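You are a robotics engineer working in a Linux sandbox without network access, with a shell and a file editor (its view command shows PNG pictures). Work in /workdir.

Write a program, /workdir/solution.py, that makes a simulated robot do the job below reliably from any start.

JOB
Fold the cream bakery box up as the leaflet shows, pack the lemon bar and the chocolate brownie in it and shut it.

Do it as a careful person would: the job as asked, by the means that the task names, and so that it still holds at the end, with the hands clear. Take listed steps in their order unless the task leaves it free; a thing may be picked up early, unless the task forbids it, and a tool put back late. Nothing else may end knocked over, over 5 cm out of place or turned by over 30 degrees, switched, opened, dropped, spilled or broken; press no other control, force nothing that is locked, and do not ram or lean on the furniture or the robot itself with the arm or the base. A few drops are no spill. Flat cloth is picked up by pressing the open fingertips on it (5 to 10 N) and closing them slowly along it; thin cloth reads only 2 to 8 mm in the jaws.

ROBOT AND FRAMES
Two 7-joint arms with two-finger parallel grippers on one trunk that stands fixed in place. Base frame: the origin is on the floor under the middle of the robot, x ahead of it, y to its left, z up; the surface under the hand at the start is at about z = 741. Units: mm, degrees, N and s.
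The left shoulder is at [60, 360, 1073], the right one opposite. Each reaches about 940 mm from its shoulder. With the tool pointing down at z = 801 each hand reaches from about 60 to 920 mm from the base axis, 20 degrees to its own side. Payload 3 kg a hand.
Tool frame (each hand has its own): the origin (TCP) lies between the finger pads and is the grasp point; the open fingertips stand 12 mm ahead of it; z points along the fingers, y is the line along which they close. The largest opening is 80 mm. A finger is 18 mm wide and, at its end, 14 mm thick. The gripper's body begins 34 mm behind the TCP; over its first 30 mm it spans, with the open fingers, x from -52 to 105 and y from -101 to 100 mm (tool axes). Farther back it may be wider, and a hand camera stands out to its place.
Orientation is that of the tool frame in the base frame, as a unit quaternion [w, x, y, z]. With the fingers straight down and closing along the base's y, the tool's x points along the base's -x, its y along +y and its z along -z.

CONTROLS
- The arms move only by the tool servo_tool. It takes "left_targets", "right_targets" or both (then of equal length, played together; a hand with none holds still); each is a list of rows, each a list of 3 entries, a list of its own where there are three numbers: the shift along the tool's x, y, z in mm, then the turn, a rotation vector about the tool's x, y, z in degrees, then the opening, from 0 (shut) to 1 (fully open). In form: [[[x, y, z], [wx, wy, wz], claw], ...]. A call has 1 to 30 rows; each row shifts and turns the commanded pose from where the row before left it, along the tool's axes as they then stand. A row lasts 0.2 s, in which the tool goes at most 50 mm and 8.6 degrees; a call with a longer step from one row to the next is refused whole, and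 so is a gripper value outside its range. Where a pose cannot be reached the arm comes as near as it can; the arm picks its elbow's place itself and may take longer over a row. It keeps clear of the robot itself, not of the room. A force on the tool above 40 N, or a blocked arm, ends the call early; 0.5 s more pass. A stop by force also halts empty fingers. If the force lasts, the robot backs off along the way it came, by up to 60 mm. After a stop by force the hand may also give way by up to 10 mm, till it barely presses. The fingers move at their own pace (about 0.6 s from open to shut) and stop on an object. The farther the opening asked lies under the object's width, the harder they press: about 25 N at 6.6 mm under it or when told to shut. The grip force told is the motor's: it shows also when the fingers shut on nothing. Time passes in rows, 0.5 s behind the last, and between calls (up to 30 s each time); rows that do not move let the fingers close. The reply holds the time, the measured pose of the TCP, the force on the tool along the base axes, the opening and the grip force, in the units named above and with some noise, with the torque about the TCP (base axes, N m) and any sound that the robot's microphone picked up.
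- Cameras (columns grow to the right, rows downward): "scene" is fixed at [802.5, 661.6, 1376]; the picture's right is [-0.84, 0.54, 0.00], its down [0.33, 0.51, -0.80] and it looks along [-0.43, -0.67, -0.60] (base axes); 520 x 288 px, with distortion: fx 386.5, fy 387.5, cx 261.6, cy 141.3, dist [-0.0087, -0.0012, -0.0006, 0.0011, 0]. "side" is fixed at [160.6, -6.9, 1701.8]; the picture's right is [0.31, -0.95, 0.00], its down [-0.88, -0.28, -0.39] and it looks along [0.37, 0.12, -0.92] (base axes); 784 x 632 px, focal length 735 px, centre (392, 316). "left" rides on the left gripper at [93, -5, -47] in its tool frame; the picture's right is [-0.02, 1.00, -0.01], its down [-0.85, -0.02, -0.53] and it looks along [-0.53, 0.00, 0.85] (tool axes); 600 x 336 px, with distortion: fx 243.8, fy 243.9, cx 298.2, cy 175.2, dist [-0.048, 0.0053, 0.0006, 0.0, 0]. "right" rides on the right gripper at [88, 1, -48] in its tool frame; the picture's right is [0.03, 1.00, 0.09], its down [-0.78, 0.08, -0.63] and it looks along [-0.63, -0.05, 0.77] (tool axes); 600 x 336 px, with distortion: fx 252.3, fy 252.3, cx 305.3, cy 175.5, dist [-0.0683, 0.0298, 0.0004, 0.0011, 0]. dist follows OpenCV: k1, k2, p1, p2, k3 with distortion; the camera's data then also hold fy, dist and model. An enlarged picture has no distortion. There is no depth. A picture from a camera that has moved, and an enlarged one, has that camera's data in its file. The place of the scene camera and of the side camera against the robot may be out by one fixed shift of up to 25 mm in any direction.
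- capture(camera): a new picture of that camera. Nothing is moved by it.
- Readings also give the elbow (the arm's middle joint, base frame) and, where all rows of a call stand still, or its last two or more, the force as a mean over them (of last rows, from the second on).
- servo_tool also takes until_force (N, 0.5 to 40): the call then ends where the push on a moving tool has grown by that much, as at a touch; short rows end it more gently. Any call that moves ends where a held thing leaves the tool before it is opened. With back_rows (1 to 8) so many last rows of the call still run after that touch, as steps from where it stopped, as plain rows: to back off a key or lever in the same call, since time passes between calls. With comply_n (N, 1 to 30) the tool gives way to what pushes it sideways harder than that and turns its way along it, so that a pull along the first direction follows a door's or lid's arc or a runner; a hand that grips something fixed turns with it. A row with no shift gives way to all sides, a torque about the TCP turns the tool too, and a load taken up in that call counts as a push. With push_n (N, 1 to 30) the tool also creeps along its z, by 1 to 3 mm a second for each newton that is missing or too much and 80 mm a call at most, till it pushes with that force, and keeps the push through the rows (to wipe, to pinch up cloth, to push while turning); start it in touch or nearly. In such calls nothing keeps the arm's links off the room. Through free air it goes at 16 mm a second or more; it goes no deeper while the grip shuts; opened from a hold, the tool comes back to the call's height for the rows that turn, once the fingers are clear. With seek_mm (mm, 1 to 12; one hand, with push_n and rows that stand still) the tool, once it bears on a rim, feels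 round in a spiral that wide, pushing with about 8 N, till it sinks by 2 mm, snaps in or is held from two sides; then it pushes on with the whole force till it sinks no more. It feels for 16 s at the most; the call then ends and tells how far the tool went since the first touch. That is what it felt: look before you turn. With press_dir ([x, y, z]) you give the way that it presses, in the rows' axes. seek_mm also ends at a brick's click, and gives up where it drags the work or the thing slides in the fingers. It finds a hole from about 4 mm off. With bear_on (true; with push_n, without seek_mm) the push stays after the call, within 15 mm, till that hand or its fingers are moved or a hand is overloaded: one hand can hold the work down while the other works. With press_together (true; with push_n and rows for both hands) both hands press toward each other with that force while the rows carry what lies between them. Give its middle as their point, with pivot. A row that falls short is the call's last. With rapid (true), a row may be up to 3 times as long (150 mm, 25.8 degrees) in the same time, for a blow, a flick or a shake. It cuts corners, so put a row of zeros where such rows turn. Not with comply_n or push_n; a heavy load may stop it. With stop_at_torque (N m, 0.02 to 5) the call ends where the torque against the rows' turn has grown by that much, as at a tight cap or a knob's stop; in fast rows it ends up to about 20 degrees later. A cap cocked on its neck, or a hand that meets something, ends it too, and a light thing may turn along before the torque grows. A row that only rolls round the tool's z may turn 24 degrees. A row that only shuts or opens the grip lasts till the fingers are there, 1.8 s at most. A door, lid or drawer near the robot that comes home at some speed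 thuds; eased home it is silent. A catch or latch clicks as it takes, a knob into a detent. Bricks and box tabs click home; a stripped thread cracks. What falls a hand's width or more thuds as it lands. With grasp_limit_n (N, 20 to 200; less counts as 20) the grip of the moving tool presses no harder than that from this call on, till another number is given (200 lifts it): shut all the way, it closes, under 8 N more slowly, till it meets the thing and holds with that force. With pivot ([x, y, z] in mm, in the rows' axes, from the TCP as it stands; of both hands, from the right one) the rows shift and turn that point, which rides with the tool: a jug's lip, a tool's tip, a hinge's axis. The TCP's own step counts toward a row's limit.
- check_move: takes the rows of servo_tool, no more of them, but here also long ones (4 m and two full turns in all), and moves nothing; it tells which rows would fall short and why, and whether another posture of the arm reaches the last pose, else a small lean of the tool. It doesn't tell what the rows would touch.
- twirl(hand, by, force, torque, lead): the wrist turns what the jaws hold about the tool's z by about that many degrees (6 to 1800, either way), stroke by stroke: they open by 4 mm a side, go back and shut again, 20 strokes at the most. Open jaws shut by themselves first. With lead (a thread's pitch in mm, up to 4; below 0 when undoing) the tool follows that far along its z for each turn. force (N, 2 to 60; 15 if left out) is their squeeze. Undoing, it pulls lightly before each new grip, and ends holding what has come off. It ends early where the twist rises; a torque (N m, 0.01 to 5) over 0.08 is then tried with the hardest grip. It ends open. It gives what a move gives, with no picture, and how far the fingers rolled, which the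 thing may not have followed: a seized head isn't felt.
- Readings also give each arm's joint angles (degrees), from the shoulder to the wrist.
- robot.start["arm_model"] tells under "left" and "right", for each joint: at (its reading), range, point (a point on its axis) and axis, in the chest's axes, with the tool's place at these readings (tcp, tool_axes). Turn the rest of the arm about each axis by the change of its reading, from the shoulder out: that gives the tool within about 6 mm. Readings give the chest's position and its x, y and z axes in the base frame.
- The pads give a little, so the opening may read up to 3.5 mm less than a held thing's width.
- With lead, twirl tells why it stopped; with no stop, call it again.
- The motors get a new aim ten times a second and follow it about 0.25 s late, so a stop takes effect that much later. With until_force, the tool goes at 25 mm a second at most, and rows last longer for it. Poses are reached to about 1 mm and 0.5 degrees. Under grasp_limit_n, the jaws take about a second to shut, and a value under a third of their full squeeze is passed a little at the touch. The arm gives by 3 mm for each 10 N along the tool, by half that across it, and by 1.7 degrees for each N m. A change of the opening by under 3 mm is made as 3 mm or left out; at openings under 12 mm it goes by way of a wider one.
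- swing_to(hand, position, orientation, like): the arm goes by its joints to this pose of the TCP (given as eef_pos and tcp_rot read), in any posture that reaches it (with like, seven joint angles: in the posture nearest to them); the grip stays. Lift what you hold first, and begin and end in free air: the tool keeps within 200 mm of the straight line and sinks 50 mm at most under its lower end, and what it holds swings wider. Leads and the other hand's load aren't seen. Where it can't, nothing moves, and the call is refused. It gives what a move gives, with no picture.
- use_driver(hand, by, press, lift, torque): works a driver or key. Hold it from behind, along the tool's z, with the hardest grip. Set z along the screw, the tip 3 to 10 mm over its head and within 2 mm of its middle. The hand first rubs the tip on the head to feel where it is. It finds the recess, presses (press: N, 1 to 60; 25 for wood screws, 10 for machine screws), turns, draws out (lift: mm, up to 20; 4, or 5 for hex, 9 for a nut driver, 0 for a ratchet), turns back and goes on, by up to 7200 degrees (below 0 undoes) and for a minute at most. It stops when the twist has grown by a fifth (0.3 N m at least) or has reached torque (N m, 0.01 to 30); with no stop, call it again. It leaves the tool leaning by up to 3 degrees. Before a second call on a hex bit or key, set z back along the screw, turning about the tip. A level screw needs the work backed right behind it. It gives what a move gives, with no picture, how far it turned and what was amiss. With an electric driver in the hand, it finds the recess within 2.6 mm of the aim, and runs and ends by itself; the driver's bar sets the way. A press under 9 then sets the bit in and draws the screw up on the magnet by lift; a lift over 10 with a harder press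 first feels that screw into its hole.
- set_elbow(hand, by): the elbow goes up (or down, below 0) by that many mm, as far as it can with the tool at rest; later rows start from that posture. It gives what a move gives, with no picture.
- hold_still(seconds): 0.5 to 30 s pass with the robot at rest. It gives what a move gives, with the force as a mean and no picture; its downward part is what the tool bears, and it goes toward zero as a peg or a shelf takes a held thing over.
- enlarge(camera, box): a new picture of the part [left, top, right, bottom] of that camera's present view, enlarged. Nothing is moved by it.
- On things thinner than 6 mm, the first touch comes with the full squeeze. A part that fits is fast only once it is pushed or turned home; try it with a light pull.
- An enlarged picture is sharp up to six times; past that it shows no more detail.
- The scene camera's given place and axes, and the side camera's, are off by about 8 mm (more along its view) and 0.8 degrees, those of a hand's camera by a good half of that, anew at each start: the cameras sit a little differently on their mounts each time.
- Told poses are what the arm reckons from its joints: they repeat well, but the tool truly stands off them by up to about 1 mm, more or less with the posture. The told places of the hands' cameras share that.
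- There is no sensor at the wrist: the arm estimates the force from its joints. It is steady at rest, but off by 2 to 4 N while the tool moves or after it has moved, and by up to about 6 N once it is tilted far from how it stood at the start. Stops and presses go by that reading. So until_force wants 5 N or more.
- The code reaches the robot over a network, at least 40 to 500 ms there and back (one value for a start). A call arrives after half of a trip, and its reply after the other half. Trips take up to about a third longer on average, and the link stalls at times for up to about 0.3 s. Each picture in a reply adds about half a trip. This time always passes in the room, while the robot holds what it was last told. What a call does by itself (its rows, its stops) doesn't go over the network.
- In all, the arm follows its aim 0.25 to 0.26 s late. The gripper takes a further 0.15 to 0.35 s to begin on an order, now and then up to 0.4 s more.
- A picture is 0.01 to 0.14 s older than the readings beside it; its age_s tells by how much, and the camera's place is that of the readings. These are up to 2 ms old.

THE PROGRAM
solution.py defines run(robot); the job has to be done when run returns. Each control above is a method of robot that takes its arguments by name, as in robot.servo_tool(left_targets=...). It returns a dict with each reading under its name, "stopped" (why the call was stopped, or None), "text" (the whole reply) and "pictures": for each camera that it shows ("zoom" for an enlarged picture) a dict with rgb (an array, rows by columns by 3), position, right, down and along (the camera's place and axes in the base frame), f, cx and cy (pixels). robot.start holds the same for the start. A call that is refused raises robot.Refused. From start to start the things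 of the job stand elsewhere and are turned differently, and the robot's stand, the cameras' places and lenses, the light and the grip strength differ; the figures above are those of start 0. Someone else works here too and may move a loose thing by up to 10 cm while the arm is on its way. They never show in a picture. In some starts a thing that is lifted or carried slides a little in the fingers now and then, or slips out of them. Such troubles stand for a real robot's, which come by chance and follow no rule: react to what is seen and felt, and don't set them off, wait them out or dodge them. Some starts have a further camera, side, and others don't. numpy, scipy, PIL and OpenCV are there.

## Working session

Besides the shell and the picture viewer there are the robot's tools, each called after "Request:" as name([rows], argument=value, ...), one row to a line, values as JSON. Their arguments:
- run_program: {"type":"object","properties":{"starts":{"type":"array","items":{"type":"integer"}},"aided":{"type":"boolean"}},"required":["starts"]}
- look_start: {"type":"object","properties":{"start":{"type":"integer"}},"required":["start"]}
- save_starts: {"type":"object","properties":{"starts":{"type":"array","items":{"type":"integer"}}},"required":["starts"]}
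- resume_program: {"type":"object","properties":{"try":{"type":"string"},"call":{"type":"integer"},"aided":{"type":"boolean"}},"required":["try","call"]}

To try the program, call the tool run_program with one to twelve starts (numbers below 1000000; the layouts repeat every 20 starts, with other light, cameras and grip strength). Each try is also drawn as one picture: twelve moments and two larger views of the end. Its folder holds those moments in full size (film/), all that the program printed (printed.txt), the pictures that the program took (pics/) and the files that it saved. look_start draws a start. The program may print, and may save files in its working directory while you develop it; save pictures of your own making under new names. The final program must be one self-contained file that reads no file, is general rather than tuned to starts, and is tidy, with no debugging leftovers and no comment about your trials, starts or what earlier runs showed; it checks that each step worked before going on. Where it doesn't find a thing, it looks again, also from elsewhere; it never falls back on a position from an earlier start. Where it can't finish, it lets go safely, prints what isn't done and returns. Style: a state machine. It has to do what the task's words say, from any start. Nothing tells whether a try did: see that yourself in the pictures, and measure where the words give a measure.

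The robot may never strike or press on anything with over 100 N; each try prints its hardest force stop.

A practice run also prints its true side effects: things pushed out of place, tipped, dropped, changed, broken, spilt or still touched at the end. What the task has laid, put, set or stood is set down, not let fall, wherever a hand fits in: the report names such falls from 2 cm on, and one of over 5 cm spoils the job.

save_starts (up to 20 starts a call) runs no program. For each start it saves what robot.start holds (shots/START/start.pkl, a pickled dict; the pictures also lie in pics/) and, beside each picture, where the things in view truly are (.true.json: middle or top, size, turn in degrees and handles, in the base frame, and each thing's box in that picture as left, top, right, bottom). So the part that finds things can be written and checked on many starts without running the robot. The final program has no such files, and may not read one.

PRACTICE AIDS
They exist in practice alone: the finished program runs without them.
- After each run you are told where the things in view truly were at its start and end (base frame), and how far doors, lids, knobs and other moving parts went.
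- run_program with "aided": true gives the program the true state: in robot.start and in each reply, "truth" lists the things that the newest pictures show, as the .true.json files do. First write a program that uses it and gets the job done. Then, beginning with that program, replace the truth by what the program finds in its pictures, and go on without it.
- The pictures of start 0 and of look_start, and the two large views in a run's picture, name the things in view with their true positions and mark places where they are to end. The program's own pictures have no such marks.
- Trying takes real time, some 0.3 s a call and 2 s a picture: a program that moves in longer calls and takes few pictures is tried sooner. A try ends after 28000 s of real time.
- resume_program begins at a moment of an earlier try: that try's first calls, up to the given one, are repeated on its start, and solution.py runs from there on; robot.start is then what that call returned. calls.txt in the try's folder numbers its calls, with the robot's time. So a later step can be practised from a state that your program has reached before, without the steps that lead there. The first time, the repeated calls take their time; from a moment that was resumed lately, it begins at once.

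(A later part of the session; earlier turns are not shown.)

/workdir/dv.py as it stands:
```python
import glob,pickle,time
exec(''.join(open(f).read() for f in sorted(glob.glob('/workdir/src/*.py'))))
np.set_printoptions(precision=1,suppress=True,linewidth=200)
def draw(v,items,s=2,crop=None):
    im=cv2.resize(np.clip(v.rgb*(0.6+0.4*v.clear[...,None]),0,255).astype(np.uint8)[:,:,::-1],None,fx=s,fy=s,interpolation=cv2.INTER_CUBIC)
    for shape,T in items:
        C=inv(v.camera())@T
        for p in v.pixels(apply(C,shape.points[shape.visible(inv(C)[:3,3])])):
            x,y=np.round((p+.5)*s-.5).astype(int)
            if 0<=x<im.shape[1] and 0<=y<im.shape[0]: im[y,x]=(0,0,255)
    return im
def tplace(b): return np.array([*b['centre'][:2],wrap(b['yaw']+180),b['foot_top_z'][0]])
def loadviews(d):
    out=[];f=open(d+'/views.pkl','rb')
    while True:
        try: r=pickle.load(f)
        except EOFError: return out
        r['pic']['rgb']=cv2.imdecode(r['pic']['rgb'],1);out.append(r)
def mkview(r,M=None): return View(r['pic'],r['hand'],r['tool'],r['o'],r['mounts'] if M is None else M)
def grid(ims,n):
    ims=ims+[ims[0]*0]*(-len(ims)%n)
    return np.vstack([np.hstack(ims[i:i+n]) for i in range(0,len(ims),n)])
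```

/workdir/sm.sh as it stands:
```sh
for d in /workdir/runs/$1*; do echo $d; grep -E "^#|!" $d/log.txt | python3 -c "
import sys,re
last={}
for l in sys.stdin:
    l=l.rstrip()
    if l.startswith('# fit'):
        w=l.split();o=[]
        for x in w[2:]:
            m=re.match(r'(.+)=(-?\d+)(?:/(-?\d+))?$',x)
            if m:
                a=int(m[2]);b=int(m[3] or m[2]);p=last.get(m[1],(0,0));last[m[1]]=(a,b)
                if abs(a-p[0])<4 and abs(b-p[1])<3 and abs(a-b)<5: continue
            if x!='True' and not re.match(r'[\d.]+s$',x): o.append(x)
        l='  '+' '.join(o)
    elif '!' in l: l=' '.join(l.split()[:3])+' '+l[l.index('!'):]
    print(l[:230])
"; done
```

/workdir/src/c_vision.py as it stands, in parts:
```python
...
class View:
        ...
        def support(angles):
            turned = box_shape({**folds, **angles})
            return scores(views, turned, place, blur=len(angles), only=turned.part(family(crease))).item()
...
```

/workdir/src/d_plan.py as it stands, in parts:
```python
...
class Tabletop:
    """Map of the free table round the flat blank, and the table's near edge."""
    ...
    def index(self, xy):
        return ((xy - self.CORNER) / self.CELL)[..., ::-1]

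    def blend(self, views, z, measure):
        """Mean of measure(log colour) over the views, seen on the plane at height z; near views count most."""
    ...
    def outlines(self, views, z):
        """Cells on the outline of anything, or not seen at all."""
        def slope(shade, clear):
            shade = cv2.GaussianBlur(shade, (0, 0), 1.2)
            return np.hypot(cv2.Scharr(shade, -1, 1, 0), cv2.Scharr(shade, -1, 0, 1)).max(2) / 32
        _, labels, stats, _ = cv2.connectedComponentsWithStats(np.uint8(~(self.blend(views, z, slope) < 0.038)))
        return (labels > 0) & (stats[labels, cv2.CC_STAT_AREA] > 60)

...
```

Request:
run_program(starts=[42,48,51,55], aided=true)

```text
start 42: the program ran to its end; ended at 182 s after 115 calls; force stops 0; side effects: none; picture: runs/063_start42/film.png
truly, at the start (base frame, mm): cream bakery box middle [545.0, 0.0, 743.0], turned -157.0 degrees; lemon bar middle [559.0, 285.0, 764.0], turned 97.0 degrees; cream bakery box inside top [545.0, -1.0, 744.0], turned -157.0 degrees; chocolate brownie middle [647.0, 271.0, 764.0], turned 80.0 degrees; cream bakery box back wall middle [583.0, -90.0, 743.0], turned to -0.0 degrees (shut 90.0, open 0.0); cream bakery box right back ear middle [488.0, -130.0, 743.0], turned to 0.0 degrees (shut 90.0, open 0.0); cream bakery box lid middle [619.0, -176.0, 743.0], turned to 0.0 degrees (shut 90.0, open 0.0); cream bakery box right lid wing middle [534.0, -215.0, 743.0], turned to 0.0 degrees (shut 90.0, open 0.0); cream bakery box left back ear middle [677.0, -50.0, 743.0], turned to 0.0 degrees (shut 90.0, open 0.0); cream bakery box right side middle [450.0, -40.0, 743.0], turned to 0.0 degrees (shut 90.0, open 0.0); cream bakery box left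 lid wing middle [706.0, -142.0, 743.0], turned to 0.0 degrees (shut 90.0, open 0.0); cream bakery box left side middle [640.0, 40.0, 743.0], turned to 0.0 degrees (shut 90.0, open 0.0); serving board middle [595.0, 283.0, 746.0], turned -96.0 degrees; cream bakery box lid flap middle [653.0, -258.0, 743.0], turned to 0.0 degrees (shut 90.0, open 0.0); cream bakery box inner wall middle [487.0, 136.0, 743.0], turned to 0.0 degrees (shut 90.0, open 0.0); bakery box leaflet middle [836.0, -90.0, 874.0], turned -77.0 degrees
truly, at the end (base frame, mm): cream bakery box middle [485.0, -69.0, 743.0], turned 159.0 degrees; lemon bar middle [559.0, 285.0, 764.0], turned 97.0 degrees; cream bakery box inside top [484.0, -71.0, 744.0], turned 159.0 degrees; chocolate brownie middle [647.0, 271.0, 764.0], turned 80.0 degrees; cream bakery box lid flap middle [386.0, -331.0, 743.0], turned to -0.0 degrees (shut 90.0, open 0.0); cream bakery box left lid wing middle [504.0, -283.0, 743.0], turned to 0.0 degrees (shut 90.0, open 0.0); cream bakery box lid middle [418.0, -248.0, 743.0], turned to 0.0 degrees (shut 90.0, open 0.0); serving board middle [595.0, 283.0, 746.0], turned -96.0 degrees; cream bakery box right lid wing middle [329.0, -218.0, 743.0], turned to 0.0 degrees (shut 90.0, open 0.0); cream bakery box left back ear middle [547.0, -197.0, 743.0], turned to 0.0 degrees (shut 90.0, open 0.0); cream bakery box back wall middle [450.0, -161.0, 743.0], turned to -0.0 degrees (shut 90.0, open 0.0)
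truly, parts that move: cream bakery box back wall turns from 90 (shut) to 0 (open) degrees: -0 at the start, -0 to -0 on the way, -0 at the end; cream bakery box right back ear turns from 90 (shut) to 0 (open) degrees: 0 at the start, 0 to 0 on the way, 0 at the end; cream bakery box lid turns from 90 (shut) to 0 (open) degrees: 0 at the start, 0 to 0 on the way, 0 at the end; cream bakery box right lid wing turns from 90 (shut) to 0 (open) degrees: 0 at the start, 0 to 0 on the way, 0 at the end; cream bakery box left back ear turns from 90 (shut) to 0 (open) degrees: 0 at the start, 0 to 0 on the way, 0 at the end; cream bakery box right side turns from 90 (shut) to 0 (open) degrees: 0 at the start, 0 to 0 on the way, 0 at the end; cream bakery box left lid wing turns from 90 (shut) to 0 (open) degrees: 0 at the start, 0 to 0 on the way, 0 at the end; cream bakery box left side turns from 90 (shut) to 0 (open) degrees: 0 at the start, 0 to 0 on the way, 0 at the end
Could not fold the near side: the finger came down on the card.
Could not fold the near side: the finger came down on the card.
Could not fold the near side: the finger came down on the card.
Could not fold the near side: the finger came down on the card.
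Not done: fold the near side, fold the far side, fold the far front ear, fold the far back ear, fold the near front ear, fold the near back ear, lock the front wall, fold the near wing, fold the far wing, fold the flap, pack the first bar, pack the second bar, raise the lid, lower the lid, shut the lid.

start 48: the program ran to its end; ended at 233 s after 134 calls; force stops 0; side effects: bake board was pushed out of place; picture: runs/063_start48/film.png
truly, at the start (base frame, mm): cream bakery box middle [671.0, -143.0, 744.0], turned -163.0 degrees; lemon bar middle [623.0, 113.0, 767.0], turned -167.0 degrees; cream bakery box inside top [671.0, -144.0, 745.0], turned -163.0 degrees; chocolate brownie middle [530.0, 163.0, 767.0], turned -124.0 degrees; cream bakery box right side middle [572.0, -173.0, 744.0], turned to 0.0 degrees (shut 90.0, open 0.0); cream bakery box right back ear middle [601.0, -266.0, 744.0], turned to 0.0 degrees (shut 90.0, open 0.0); serving board middle [587.0, 141.0, 748.0], turned -107.0 degrees; cream bakery box back wall middle [700.0, -237.0, 744.0], turned to -0.0 degrees (shut 90.0, open 0.0); cream bakery box right front ear middle [543.0, -77.0, 744.0], turned to -0.0 degrees (shut 90.0, open 0.0); cream bakery box right lid wing middle [639.0, -356.0, 744.0], turned to 0.0 degrees (shut 90.0, open 0.0); cream bakery box front wall middle [642.0, -49.0, 744.0], turned to -0.0 degrees (shut 90.0, open 0.0); cream bakery box wall top middle [635.0, -25.0, 744.0], turned to -0.0 degrees (shut 90.0, open 0.0); cream bakery box lid middle [727.0, -326.0, 744.0], turned to 0.0 degrees (shut 90.0, open 0.0); cream bakery box left side middle [770.0, -112.0, 744.0], turned to 0.0 degrees (shut 90.0, open 0.0); cream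 bakery box inner wall middle [628.0, -2.0, 744.0], turned to 0.0 degrees (shut 90.0, open 0.0); cream bakery box left back ear middle [798.0, -206.0, 744.0], turned to 0.0 degrees (shut 90.0, open 0.0)
truly, at the end (base frame, mm): cream bakery box middle [719.0, 20.0, 744.0], turned 133.0 degrees; lemon bar middle [642.0, 211.0, 767.0], turned -135.0 degrees; cream bakery box inside top [718.0, 19.0, 746.0], turned 133.0 degrees; chocolate brownie middle [537.0, 205.0, 767.0], turned -90.0 degrees; serving board middle [596.0, 219.0, 748.0], turned -73.0 degrees; cream bakery box lid flap middle [514.0, -170.0, 744.0], turned to -0.0 degrees (shut 90.0, open 0.0)
truly, parts that move: cream bakery box right side turns from 90 (shut) to 0 (open) degrees: 0 at the start, 0 to 0 on the way, 0 at the end; cream bakery box right back ear turns from 90 (shut) to 0 (open) degrees: 0 at the start, 0 to 0 on the way, 0 at the end; cream bakery box back wall turns from 90 (shut) to 0 (open) degrees: -0 at the start, -0 to -0 on the way, -0 at the end; cream bakery box right front ear turns from 90 (shut) to 0 (open) degrees: -0 at the start, -0 to 0.8 on the way, 0.8 at the end; cream bakery box right lid wing turns from 90 (shut) to 0 (open) degrees: 0 at the start, 0 to 0 on the way, 0 at the end; cream bakery box front wall turns from 90 (shut) to 0 (open) degrees: -0 at the start, -0 to -0 on the way, 0 at the end; cream bakery box wall top turns from 90 (shut) to 0 (open) degrees: -0 at the start, -0 to 0.3 on the way, 0.3 at the end; cream bakery box lid turns from 90 (shut) to 0 (open) degrees: 0 at the start, 0 to 0 on the way, 0 at the end
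Could not fold the near side: the finger came down on the card.
Could not fold the near side: the finger came down on the card.
Could not fold the near side: the finger came down on the card.
Could not fold the near side: the finger came down on the card.
Not done: fold the near side, fold the far side, fold the far front ear, fold the far back ear, fold the near front ear, fold the near back ear, lock the front wall, fold the near wing, fold the far wing, fold the flap, pack the first bar, pack the second bar, raise the lid, lower the lid, shut the lid.

start 51: the program ran to its end; ended at 1370 s after 612 calls; force stops 0; side effects: none; picture: runs/063_start51/film.png
truly, at the start (base frame, mm): cream bakery box middle [431.0, -256.0, 742.0], turned 170.0 degrees; lemon bar middle [377.0, 27.0, 763.0], turned -87.0 degrees; cream bakery box inside top [431.0, -258.0, 743.0], turned 170.0 degrees; chocolate brownie middle [489.0, 34.0, 763.0], turned -120.0 degrees; serving board middle [434.0, 47.0, 745.0], turned -86.0 degrees; cream bakery box back wall middle [413.0, -353.0, 742.0], turned to -0.0 degrees (shut 90.0, open 0.0); cream bakery box inner wall middle [458.0, -111.0, 742.0], turned to 0.0 degrees (shut 90.0, open 0.0); cream bakery box right back ear middle [312.0, -333.0, 742.0], turned to 0.0 degrees (shut 90.0, open 0.0); cream bakery box wall top middle [453.0, -135.0, 742.0], turned to -0.0 degrees (shut 90.0, open 0.0); cream bakery box right side middle [330.0, -237.0, 742.0], turned to 0.0 degrees (shut 90.0, open 0.0); cream bakery box left back ear middle [514.0, -371.0, 742.0], turned to 0.0 degrees (shut 90.0, open 0.0); cream bakery box lid middle [396.0, -444.0, 742.0], turned to 0.0 degrees (shut 90.0, open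 0.0); cream bakery box left side middle [533.0, -275.0, 742.0], turned to 0.0 degrees (shut 90.0, open 0.0); cream bakery box right lid wing middle [304.0, -430.0, 742.0], turned to 0.0 degrees (shut 90.0, open 0.0); cream bakery box front wall middle [449.0, -160.0, 742.0], turned to -0.0 degrees (shut 90.0, open 0.0); cream bakery box left front ear middle [551.0, -176.0, 742.0], turned to -0.0 degrees (shut 90.0, open 0.0)
truly, at the end (base frame, mm): cream bakery box middle [463.0, -241.0, 742.0], turned 151.0 degrees; lemon bar middle [427.0, -223.0, 756.0], turned -119.0 degrees; cream bakery box inside top [462.0, -242.0, 743.0], turned 151.0 degrees; chocolate brownie middle [489.0, -257.0, 756.0], turned -119.0 degrees; cream bakery box left back ear middle [478.0, -333.0, 763.0], turned to 90.0 degrees (shut 90.0, open 0.0); cream bakery box back wall middle [426.0, -308.0, 763.0], turned to 90.6 degrees (shut 90.0, open 0.0); cream bakery box lid middle [461.0, -245.0, 783.0], turned to 90.6 degrees (shut 90.0, open 0.0); cream bakery box right back ear middle [377.0, -277.0, 763.0], turned to 90.0 degrees (shut 90.0, open 0.0); cream bakery box left lid wing middle [530.0, -280.0, 767.0], turned to 87.3 degrees (shut 90.0, open 0.0); cream bakery box left side middle [534.0, -280.0, 763.0], turned to 89.1 degrees (shut 90.0, open 0.0); cream bakery box right lid wing middle [394.0, -205.0, 767.0], turned to 87.3 degrees (shut 90.0, open 0.0); cream bakery box right side middle [391.0, -202.0, 763.0], turned to 89.1 degrees (shut 90.0, open 0.0); cream bakery box wall top middle [498.0, -177.0, 785.0], turned to 83.9 degrees (shut 90.0, open 0.0); cream bakery box lid flap middle [494.0, -185.0, 765.0], turned to 96.9 degrees (shut 90.0, open 0.0); cream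 bakery box left front ear middle [546.0, -203.0, 764.0], turned to 89.5 degrees (shut 90.0, open 0.0); cream bakery box inner wall middle [496.0, -180.0, 764.0], turned to 95.1 degrees (shut 90.0, open 0.0)
truly, parts that move: cream bakery box back wall turns from 90 (shut) to 0 (open) degrees: -0 at the start, -1 to 90.6 on the way, 90.6 at the end; cream bakery box inner wall turns from 90 (shut) to 0 (open) degrees: 0 at the start, 0 to 108.9 on the way, 95.1 at the end; cream bakery box right back ear turns from 90 (shut) to 0 (open) degrees: 0 at the start, -27.9 to 162.9 on the way, 90 at the end; cream bakery box wall top turns from 90 (shut) to 0 (open) degrees: -0 at the start, -0.2 to 98.2 on the way, 83.9 at the end; cream bakery box right side turns from 90 (shut) to 0 (open) degrees: 0 at the start, 0 to 146.3 on the way, 89.1 at the end; cream bakery box left back ear turns from 90 (shut) to 0 (open) degrees: 0 at the start, -27.9 to 163.4 on the way, 90 at the end; cream bakery box lid turns from 90 (shut) to 0 (open) degrees: 0 at the start, -1.2 to 90.6 on the way, 90.6 at the end; cream bakery box left side turns from 90 (shut) to 0 (open) degrees: 0 at the start, 0 to 146.4 on the way, 89.1 at the end
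Could not lock the front wall: the tabs are not in their slots.
Could not lock the front wall: the tabs are not in their slots.
Could not lock the front wall: the tabs are not in their slots.

start 55: the program ran to its end; ended at 154 s after 113 calls; force stops 0; side effects: none; picture: runs/063_start55/film.png
truly, at the start (base frame, mm): cream bakery box middle [450.0, -79.0, 733.0], turned 180.0 degrees; lemon bar middle [476.0, 185.0, 755.0], turned -126.0 degrees; cream bakery box inside top [450.0, -81.0, 734.0], turned 180.0 degrees; chocolate brownie middle [375.0, 212.0, 755.0], turned -85.0 degrees; cream bakery box left lid wing middle [543.0, -273.0, 733.0], turned to 0.0 degrees (shut 90.0, open 0.0); cream bakery box left back ear middle [552.0, -177.0, 733.0], turned to 0.0 degrees (shut 90.0, open 0.0); cream bakery box lid middle [449.0, -270.0, 733.0], turned to 0.0 degrees (shut 90.0, open 0.0); cream bakery box back wall middle [449.0, -177.0, 733.0], turned to -0.0 degrees (shut 90.0, open 0.0); cream bakery box lid flap middle [449.0, -359.0, 733.0], turned to 0.0 degrees (shut 90.0, open 0.0); serving board middle [424.0, 183.0, 736.0], turned -105.0 degrees; cream bakery box left side middle [553.0, -79.0, 733.0], turned to 0.0 degrees (shut 90.0, open 0.0); cream bakery box right lid wing middle [356.0, -273.0, 733.0], turned to 0.0 degrees (shut 90.0, open 0.0); cream bakery box right back ear middle [347.0, -176.0, 733.0], turned to 0.0 degrees (shut 90.0, open 0.0); cream bakery box inner wall middle [450.0, 69.0, 733.0], turned to 0.0 degrees (shut 90.0, open 0.0); cream bakery box left front ear middle [553.0, 21.0, 733.0], turned to -0.0 degrees (shut 90.0, open 0.0); cream bakery box right side middle [346.0, -79.0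, 733.0], turned to 0.0 degrees (shut 90.0, open 0.0)
truly, at the end (base frame, mm): cream bakery box middle [438.0, -109.0, 733.0], turned 158.0 degrees; lemon bar middle [476.0, 185.0, 755.0], turned -126.0 degrees; cream bakery box inside top [437.0, -110.0, 734.0], turned 158.0 degrees; chocolate brownie middle [375.0, 212.0, 755.0], turned -85.0 degrees; cream bakery box left lid wing middle [450.0, -324.0, 733.0], turned to 0.0 degrees (shut 90.0, open 0.0); cream bakery box lid flap middle [331.0, -367.0, 733.0], turned to -0.0 degrees (shut 90.0, open 0.0); cream bakery box lid middle [365.0, -285.0, 733.0], turned to 0.0 degrees (shut 90.0, open 0.0); cream bakery box left back ear middle [495.0, -238.0, 733.0], turned to 0.0 degrees (shut 90.0, open 0.0); cream bakery box back wall middle [400.0, -200.0, 733.0], turned to -0.0 degrees (shut 90.0, open 0.0); cream bakery box right lid wing middle [277.0, -252.0, 733.0], turned to 0.0 degrees (shut 90.0, open 0.0); serving board middle [424.0, 183.0, 736.0], turned -105.0 degrees
truly, parts that move: cream bakery box left lid wing turns from 90 (shut) to 0 (open) degrees: 0 at the start, 0 to 0 on the way, 0 at the end; cream bakery box left back ear turns from 90 (shut) to 0 (open) degrees: 0 at the start, 0 to 0 on the way, 0 at the end; cream bakery box lid turns from 90 (shut) to 0 (open) degrees: 0 at the start, 0 to 0.1 on the way, 0 at the end; cream bakery box back wall turns from 90 (shut) to 0 (open) degrees: -0 at the start, -0 to -0 on the way, -0 at the end; cream bakery box lid flap turns from 90 (shut) to 0 (open) degrees: 0 at the start, 0 to 0 on the way, -0 at the end; cream bakery box left side turns from 90 (shut) to 0 (open) degrees: 0 at the start, 0 to 0 on the way, 0 at the end; cream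 bakery box right lid wing turns from 90 (shut) to 0 (open) degrees: 0 at the start, 0 to 0 on the way, 0 at the end; cream bakery box right back ear turns from 90 (shut) to 0 (open) degrees: 0 at the start, 0 to 0 on the way, 0 at the end
Could not fold the near side: the finger came down on the card.
Could not fold the near side: the finger came down on the card.
Could not fold the near side: the finger came down on the card.
Could not fold the near side: the finger came down on the card.
Not done: fold the near side, fold the far side, fold the far front ear, fold the far back ear, fold the near front ear, fold the near back ear, lock the front wall, fold the near wing, fold the far wing, fold the flap, pack the first bar, pack the second bar, raise the lid, lower the lid, shut the lid.
```

```bash
cd /workdir && ./sm.sh 063_start4; ./sm.sh 063_start55; grep -n "feel_table" runs/063_start{42,48,51,55}/log.txt | cut -c1-170 | awk -F: '{k=$1; a[k]=b[k]; b[k]=c[k]; c[k]=$0} END{for(k in a){print a[k];print b[k]}}'
```

```text
/workdir/runs/063_start42
# == find the box (call 0, t 0)
  545.0,-1.0,22.9,739.6 err 0.0,-1.0,-0.1,-1.9 s1.40
# == fold the near side (call 34, t 50)
  484.7,-69.9,-20.6,739.6 err -0.3,-0.9,0.4,-1.9 s1.43
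# TROUBLE Trouble('the finger came down on the card') ['fold_side', 'fold', 'land'] [46.9, 23.4, 3.9, 148.2, 2.3, 8.9, -62.4] [7.5, 31.7, 14.3, 131.2, -30.4, 14.2, -20.8]
  484.7,-69.8,-20.6,739.6 err -0.3,-0.8,0.4,-1.9 s1.40
# == fold the near side (call 69, t 111)
# TROUBLE Trouble('the finger came down on the card') ['fold_side', 'fold', 'land'] [47.6, 23.4, 3.4, 148.2, 2.9, 8.8, -62.8] [7.2, 31.7, 14.6, 131.2, -29.8, 14.3, -21.6]
  484.7,-69.8,-20.6,739.6 err -0.3,-0.8,0.4,-1.9 s1.40
# == fold the near side (call 85, t 133)
# TROUBLE Trouble('the finger came down on the card') ['fold_side', 'fold', 'land'] [47.5, 23.3, 3.6, 148.4, 3.8, 8.6, -63.3] [7.8, 31.6, 14.1, 131.3, -29.8, 13.9, -21.3]
  484.5,-69.9,-20.7,739.6 err -0.5,-0.9,0.3,-1.9 s1.40
# == fold the near side (call 101, t 155)
# TROUBLE Trouble('the finger came down on the card') ['fold_side', 'fold', 'land'] [48.0, 23.4, 3.2, 148.2, 4.2, 8.9, -63.9] [7.5, 31.7, 14.3, 131.2, -29.9, 14.2, -21.0]
/workdir/runs/063_start48
# == find the box (call 0, t 0)
  670.5,-144.1,17.1,741.3 err -0.5,-1.1,0.1,-1.2 s1.52
# == fold the near side (call 36, t 52)
  718.2,8.4,-44.5,741.3 err -0.8,-0.6,-0.5,-1.2 s1.51
  719.1,19.3,-47.3,741.3 err 0.1,-0.7,-0.3,-1.2 s1.53
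# TROUBLE Trouble('the finger came down on the card') ['fold_side', 'fold', 'land'] [21.5, 37.9, -3.3, 113.7, 3.3, 31.9, -121.1] [11.4, 58.2, 17.1, 77.9, -24.9, 42.5, -4.9]
  719.0,19.2,-47.3,741.3 err -0.0,-0.8,-0.3,-1.2 s1.50
# == fold the near side (call 88, t 158)
# TROUBLE Trouble('the finger came down on the card') ['fold_side', 'fold', 'land'] [21.2, 37.8, -3.1, 113.7, 3.0, 32.0, -120.9] [11.6, 58.3, 16.9, 77.6, -24.6, 42.7, -5.2]
  719.0,19.2,-47.3,741.3 err 0.0,-0.8,-0.3,-1.2 s1.50
# == fold the near side (call 104, t 181)
# TROUBLE Trouble('the finger came down on the card') ['fold_side', 'fold', 'land'] [22.1, 37.8, -3.9, 113.9, 3.7, 31.8, -121.3] [11.5, 58.4, 17.0, 77.5, -24.6, 42.8, -5.0]
  719.0,19.4,-47.3,741.3 err -0.0,-0.6,-0.3,-1.2 s1.50
# == fold the near side (call 120, t 204)
# TROUBLE Trouble('the finger came down on the card') ['fold_side', 'fold', 'land'] [22.6, 37.9, -4.4, 113.8, 4.2, 31.8, -121.6] [11.4, 58.4, 17.2, 77.6, -25.3, 42.7, -4.6]
/workdir/runs/063_start55
# == find the box (call 0, t 0)
  448.4,-80.0,-0.1,729.4 err -0.6,-1.0,-0.1,-2.1 s1.33
# == fold the near side (call 34, t 43)
  436.4,-109.6,-22.6,729.4 err -1.6,-0.6,-0.6,-2.1 s1.37
# TROUBLE Trouble('the finger came down on the card') ['fold_side', 'fold', 'land'] [55.4, 25.5, 3.3, 147.4, 3.5, 7.3, -57.3] [10.7, 27.5, 7.7, 142.4, -30.7, 5.7, -19.9]
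  436.2,-109.6,-22.5,729.4 err -1.8,-0.6,-0.5,-2.1 s1.31
# == fold the near side (call 67, t 91)
# TROUBLE Trouble('the finger came down on the card') ['fold_side', 'fold', 'land'] [57.0, 25.5, 2.4, 147.3, 6.5, 7.3, -59.8] [11.0, 27.4, 7.5, 142.4, -30.5, 5.8, -19.5]
  436.4,-109.5,-22.6,729.4 err -1.6,-0.5,-0.6,-2.1 s1.34
# == fold the near side (call 83, t 111)
# TROUBLE Trouble('the finger came down on the card') ['fold_side', 'fold', 'land'] [57.2, 25.5, 2.3, 147.3, 6.5, 7.5, -59.7] [11.5, 27.4, 7.1, 142.4, -30.5, 5.7, -19.4]
  436.0,-109.5,-22.6,729.4 err -2.0,-0.5,-0.6,-2.1 s1.30
# == fold the near side (call 99, t 130)
# TROUBLE Trouble('the finger came down on the card') ['fold_side', 'fold', 'land'] [58.1, 25.4, 1.7, 147.4, 8.5, 7.4, -61.1] [11.4, 27.4, 7.1, 142.5, -31.5, 5.5, -19.0]
runs/063_start51/log.txt:24:31 servo land:4<feel_table:5 R(49,-53,10) e(0.0,-0.1,0.8) F(1,-1,6) w79.9/80.0/0.1 
runs/063_start51/log.txt:25:32 servo land:4<feel_table:5 R(49,-53,9) e(-0.0,-0.1,3.7) F(0,-2,12) w79.9/80.0/0.1 
runs/063_start42/log.txt:20:27 servo land:4<feel_table:5 R(28,-76,17) e(0.7,-0.2,1.7) F(-1,1,4) w80.1/80.0/0.1 
runs/063_start42/log.txt:21:28 servo land:4<feel_table:5 R(29,-77,17) e(0.8,-0.3,4.5) F(-4,-0,10) w80.1/80.0/0.0 
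runs/063_start48/log.txt:21:28 servo land:4<feel_table:5 R(33,-73,17) e(0.4,0.0,1.2) F(-1,-2,4) w80.1/80.0/0.1 
runs/063_start48/log.txt:22:29 servo land:4<feel_table:5 R(33,-73,16) e(0.3,-0.3,4.2) F(-2,-2,9) w80.1/80.0/0.1 
runs/063_start55/log.txt:20:27 servo land:4<feel_table:5 R(44,-61,21) e(0.2,0.3,2.0) F(0,-2,6) w79.7/80.0/0.0 
runs/063_start55/log.txt:21:28 servo land:4<feel_table:5 R(44,-61,21) e(0.4,0.5,4.9) F(-1,-3,14) w79.7/80.0/0.0 
```

```bash
cd /workdir && for s in 42 48 51 55; do echo $s; grep -E "land:4<land|check" runs/063_start$s/log.txt | head -9 | cut -c1-130; done; ./sm.sh 063_start51
```

```text
42
  check 1.18
  check 1.23
62 servo land:4<land:3 L(-183,36,15) e(0.9,0.3,3.1) F(-2,2,8) w79.2/80.0/0.0 
  check 1.23
78 servo land:4<land:3 L(-183,35,16) e(0.8,-0.0,3.2) F(-3,2,9) w79.2/80.0/0.1 
  check 1.22
94 servo land:4<land:3 L(-184,35,16) e(0.2,0.1,3.1) F(-2,4,9) w79.2/80.0/0.2 
  check 1.21
110 servo land:4<land:3 L(-183,35,16) e(0.9,-0.2,3.1) F(-3,0,8) w79.2/80.0/0.0 
48
  check 1.17
  check 1.34
  check 1.35
81 servo land:4<land:3 L(-183,36,21) e(0.9,0.4,9.0) F(-4,-3,20) w80.1/80.0/0.1 
  check 1.34
97 servo land:4<land:3 L(-184,35,21) e(0.3,0.1,8.7) F(-7,-5,21) w80.1/80.0/0.4 
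  check 1.34
113 servo land:4<land:3 L(-184,35,21) e(0.5,0.1,9.0) F(-6,-3,21) w80.1/80.0/0.2 
  check 1.35
51
  check 1.42
  check 1.34
65 servo land:4<land:3 L(-184,35,14) e(0.1,-0.1,1.8) F(0,-1,5) w79.7/80.0/0.0 
  check 1.27
88 servo land:4<land:3 R(184,-35,15) e(0.2,0.1,2.4) F(-1,-1,11) w79.9/80.0/0.0 
  check 0.87
  check 1.09
  check 0.93
  check 0.95
55
  check 1.36
  check 1.22
60 servo land:4<land:3 L(-184,35,16) e(0.1,-0.3,3.1) F(-3,3,12) w79.0/80.0/0.1 
  check 1.22
76 servo land:4<land:3 L(-184,35,16) e(0.2,0.1,3.4) F(-1,1,9) w79.4/80.0/0.0 
  check 1.22
92 servo land:4<land:3 L(-184,35,16) e(0.1,-0.2,3.3) F(-4,2,11) w79.0/80.0/0.0 
  check 1.14
108 servo land:4<land:3 L(-184,35,16) e(-0.0,0.1,3.3) F(-2,2,6) w79.4/80.0/0.1 
/workdir/runs/063_start51
# == find the box (call 0, t 0)
  430.7,-256.9,-10.3,739.2 err -0.3,-0.9,-0.3,-1.3 s1.59
# == fold the near side (call 38, t 62)
  448.3,-267.9,-33.8,739.2 err 0.3,-0.9,0.2,-1.3 s1.59
  449.4,-268.0,-35.1,739.2 err -0.6,-1.0,-0.1,-1.3 s1.31 s-=89/87 e--=-13/-13 e-+=-13/-13
# == fold the far side (call 79, t 164)
  447.0,-267.6,-37.3,739.2 err 0.0,-0.6,-0.3,-1.3 s1.04 s+=88/87 e+-=-11/-13 e++=-13/-13
# == fold the far front ear (call 102, t 227)
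  445.9,-267.5,-37.8,739.2 err -0.1,-0.5,0.2,-1.3 s0.90 s+=88/84 e++=86/87
# == fold the far back ear (call 121, t 269)
  445.4,-267.1,-37.8,739.2 err -0.6,-1.1,0.2,-1.3 s0.98 s+=88/87 e+-=88/87
# == fold the near front ear (call 141, t 311)
  444.9,-266.2,-38.1,739.2 err -0.1,-0.2,-0.1,-1.3 s0.94 e-+=91/89
# == fold the near back ear (call 159, t 351)
  445.2,-265.8,-38.5,739.2 err -0.8,-0.8,0.5,-1.3 s0.85 e--=86/85
# == lock the front wall (call 179, t 392)
199 servo fold_front:29 !STOP stopped in row 5 (left hand): the held thing left the tool; the commanded pose is now the measured one
  445.0,-268.4,-38.0,739.2 err -0.0,-0.4,-0.0,-1.3 s0.97 e++=90/90 fr=88/90 in=85/108
# TROUBLE Trouble('the tabs are not in their slots') ['fold_front'] [30.6, 21.4, 25.9, 114.6, -12.7, 46.5, -71.3] [-7.8, -6.8, 3.1, 150.4, 0.8, 36.3, -50.4]
  445.1,-268.2,-38.0,739.2 err 0.1,-0.2,0.0,-1.3 s0.97 in=86/108
# == lock the front wall (call 220, t 486)
  444.4,-268.3,-37.6,739.2 err -0.6,-0.3,0.4,-1.3 s0.95 in=87/104
# TROUBLE Trouble('the tabs are not in their slots') ['fold_front'] [33.9, 21.2, 22.4, 114.0, -11.2, 46.6, -72.3] [-7.1, -6.7, 2.0, 150.4, 0.5, 36.4, -50.4]
  444.5,-268.0,-37.6,739.2 err -0.5,-0.0,0.4,-1.3 s0.96 in=86/104
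# == lock the front wall (call 254, t 558)
  445.2,-269.6,-37.1,739.2 err -0.8,-0.6,-0.1,-1.3 s0.97 in=86/100
# TROUBLE Trouble('the tabs are not in their slots') ['fold_front'] [34.1, 21.1, 22.4, 114.2, -11.1, 46.6, -72.1] [-6.7, -6.9, 1.5, 150.6, 0.5, 36.0, -50.6]
  445.1,-269.6,-37.2,739.2 err -0.9,-0.6,-0.2,-1.3 s0.96 in=86/100
# == lock the front wall (call 288, t 629)
310 servo grip:1<fold_front:37 !heard: click, click
  444.1,-271.5,-36.9,739.2 err -0.9,-0.5,0.1,-1.3 s0.94 in=86/99
# == fold the near wing (call 317, t 692)
  538.5,-157.3,-35.2,739.2 err -0.5,-0.3,-0.2,-1.3 s1.02 in=90/99
  542.9,-161.3,-36.6,739.2 err -1.1,-1.3,0.4,-1.3 s1.03 in=90/99 w-=56/54
# == fold the far wing (call 360, t 793)
  533.9,-155.9,-34.3,739.2 err -1.1,0.1,0.7,-1.3 s0.97 in=90/99
  536.3,-159.2,-35.7,739.2 err -0.7,-0.2,0.3,-1.3 s0.98 in=90/99 w+=58/56
# == fold the flap (call 399, t 876)
  552.0,-148.5,-26.9,739.2 err 0.0,-0.5,0.1,-1.3 s0.99 in=90/99
  548.8,-149.5,-25.7,739.2 err -0.2,-0.5,0.3,-1.3 s0.99 in=90/99
  549.7,-144.9,-24.2,739.2 err -0.3,0.1,-0.2,-1.3 s0.97 in=90/99
464 servo bend:9<fold:11 !gap(13, 'm7', 'fb') j3 1.6 22.0 fl=162
465 hold_ wait:1<bend:10 !gap(13, 'm7', 'fb') j3 1.6 22.0 box=547,-142,-23t0
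  546.1,-142.4,-22.7,739.2 err -0.9,-0.4,0.3,-1.3 s1.01 in=90/99 fl=99/97
# == pack the first bar (call 472, t 1044)
  460.6,-237.1,-29.3,739.2 err -0.4,-0.1,0.7,-1.3 s0.90 in=90/99
#  bars lem 377,26,93,751,102,48,23 s1.52 bro 489,34,61,747,103,49,25 s1.21
507 servo grip:1<grip_softly:4 !STOP stopped in row 2 (left hand): the held thing left the tool; the commanded pose is now the measured one
  455.9,-233.5,-28.9,739.2 err -0.1,-0.5,0.1,-1.3 s0.88 in=90/99
#  bars lem 428,-220,61,743,103,47,23 s1.64
# == pack the second bar (call 519, t 1142)
#  bars bro 489,34,61,749,103,50,24 s1.35
535 servo grip:1<grip_softly:4 !STOP stopped in row 2 (left hand): the held thing left the tool; the commanded pose is now the measured one
537 servo grip:1<grip_softly:4 !STOP stopped in row 2 (left hand): the held thing left the tool; the commanded pose is now the measured one
  462.4,-238.0,-28.3,739.2 err -0.6,-0.0,0.7,-1.3 s0.90 in=90/99
#  bars lem 427,-221,62,742,103,47,23 s1.69 bro 489,-254,62,743,103,49,23 s1.44
# == raise the lid (call 547, t 1200)
  463.1,-239.7,-28.7,739.2 err -0.9,-0.7,0.3,-1.3 s0.81 in=90/95 ba=26/28
# == lower the lid (call 569, t 1250)
  461.5,-240.8,-28.8,739.2 err -0.5,0.2,0.2,-1.3 s0.85 e--=86/90 e+-=88/90 in=90/95 w-=86/86 w+=86/86 ba=90/91 li=92/62
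# == shut the lid (call 596, t 1322)
  462.6,-241.2,-28.7,739.2 err -0.4,-0.2,0.3,-1.3 s1.24 in=90/95 li=90/91
```

View /workdir/runs/063_start48/film.png

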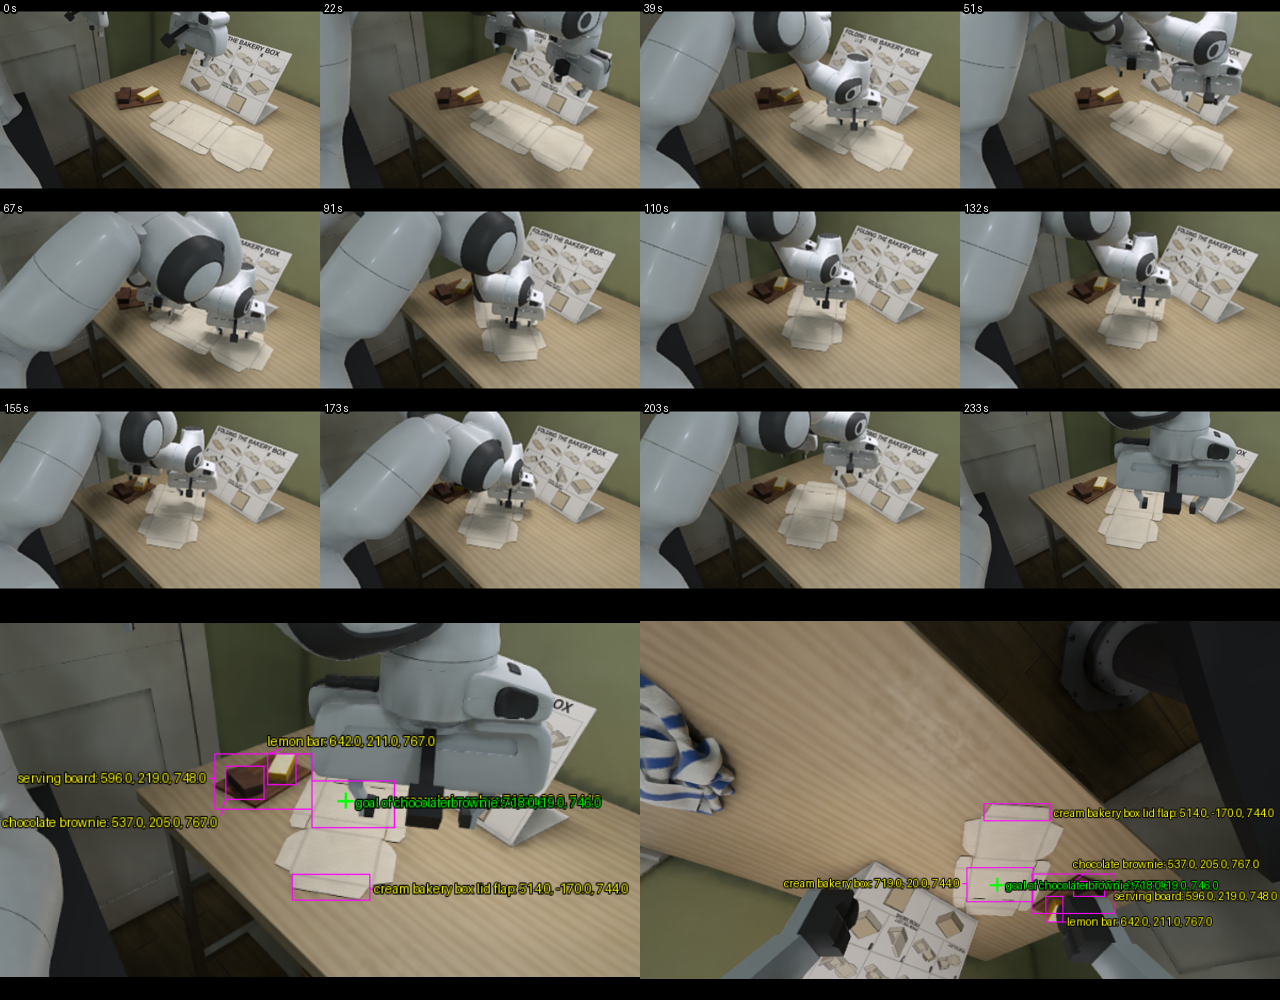

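```bash
cd /workdir && cat > t10.py <<'EOF'
from dv import *
import sys
ims=[]
for d in sys.argv[1:]:
  for dd in sorted(glob.glob('runs/'+d+'*')):
    R=loadviews(dd);M=R[8]['mounts'];vs=[mkview(r,M) for r in R[:8]];p=R[8]['place']
    tb=Tabletop(vs,p)
    col=np.dstack([np.nan_to_num(tb.blend(vs,p[3],lambda s,c,k=k:np.exp(s[...,k])-20)) for k in (2,1,0)]).clip(0,255).astype(np.uint8)
    r=tb.outlines(vs,p[3]);m=col.copy();m[tb.clearance<0]//=2;m[r]=(0,0,255);m[abs(tb.support(tb.cells))<3]=(0,255,0)
    c,rr=tb.index(tb.bars_at).astype(int);cv2.circle(m,(int(c),int(rr)),3,(255,255,0),-1)
    ims+=[cv2.resize(x[::-1,::-1].copy(),None,fx=1.5,fy=1.5) for x in(col,m)]
cv2.imwrite('o.png',grid(ims,2 if len(ims)<5 else 4))
EOF
python3 t10.py 063_start48 063_start42
```

```text
(no output)
```

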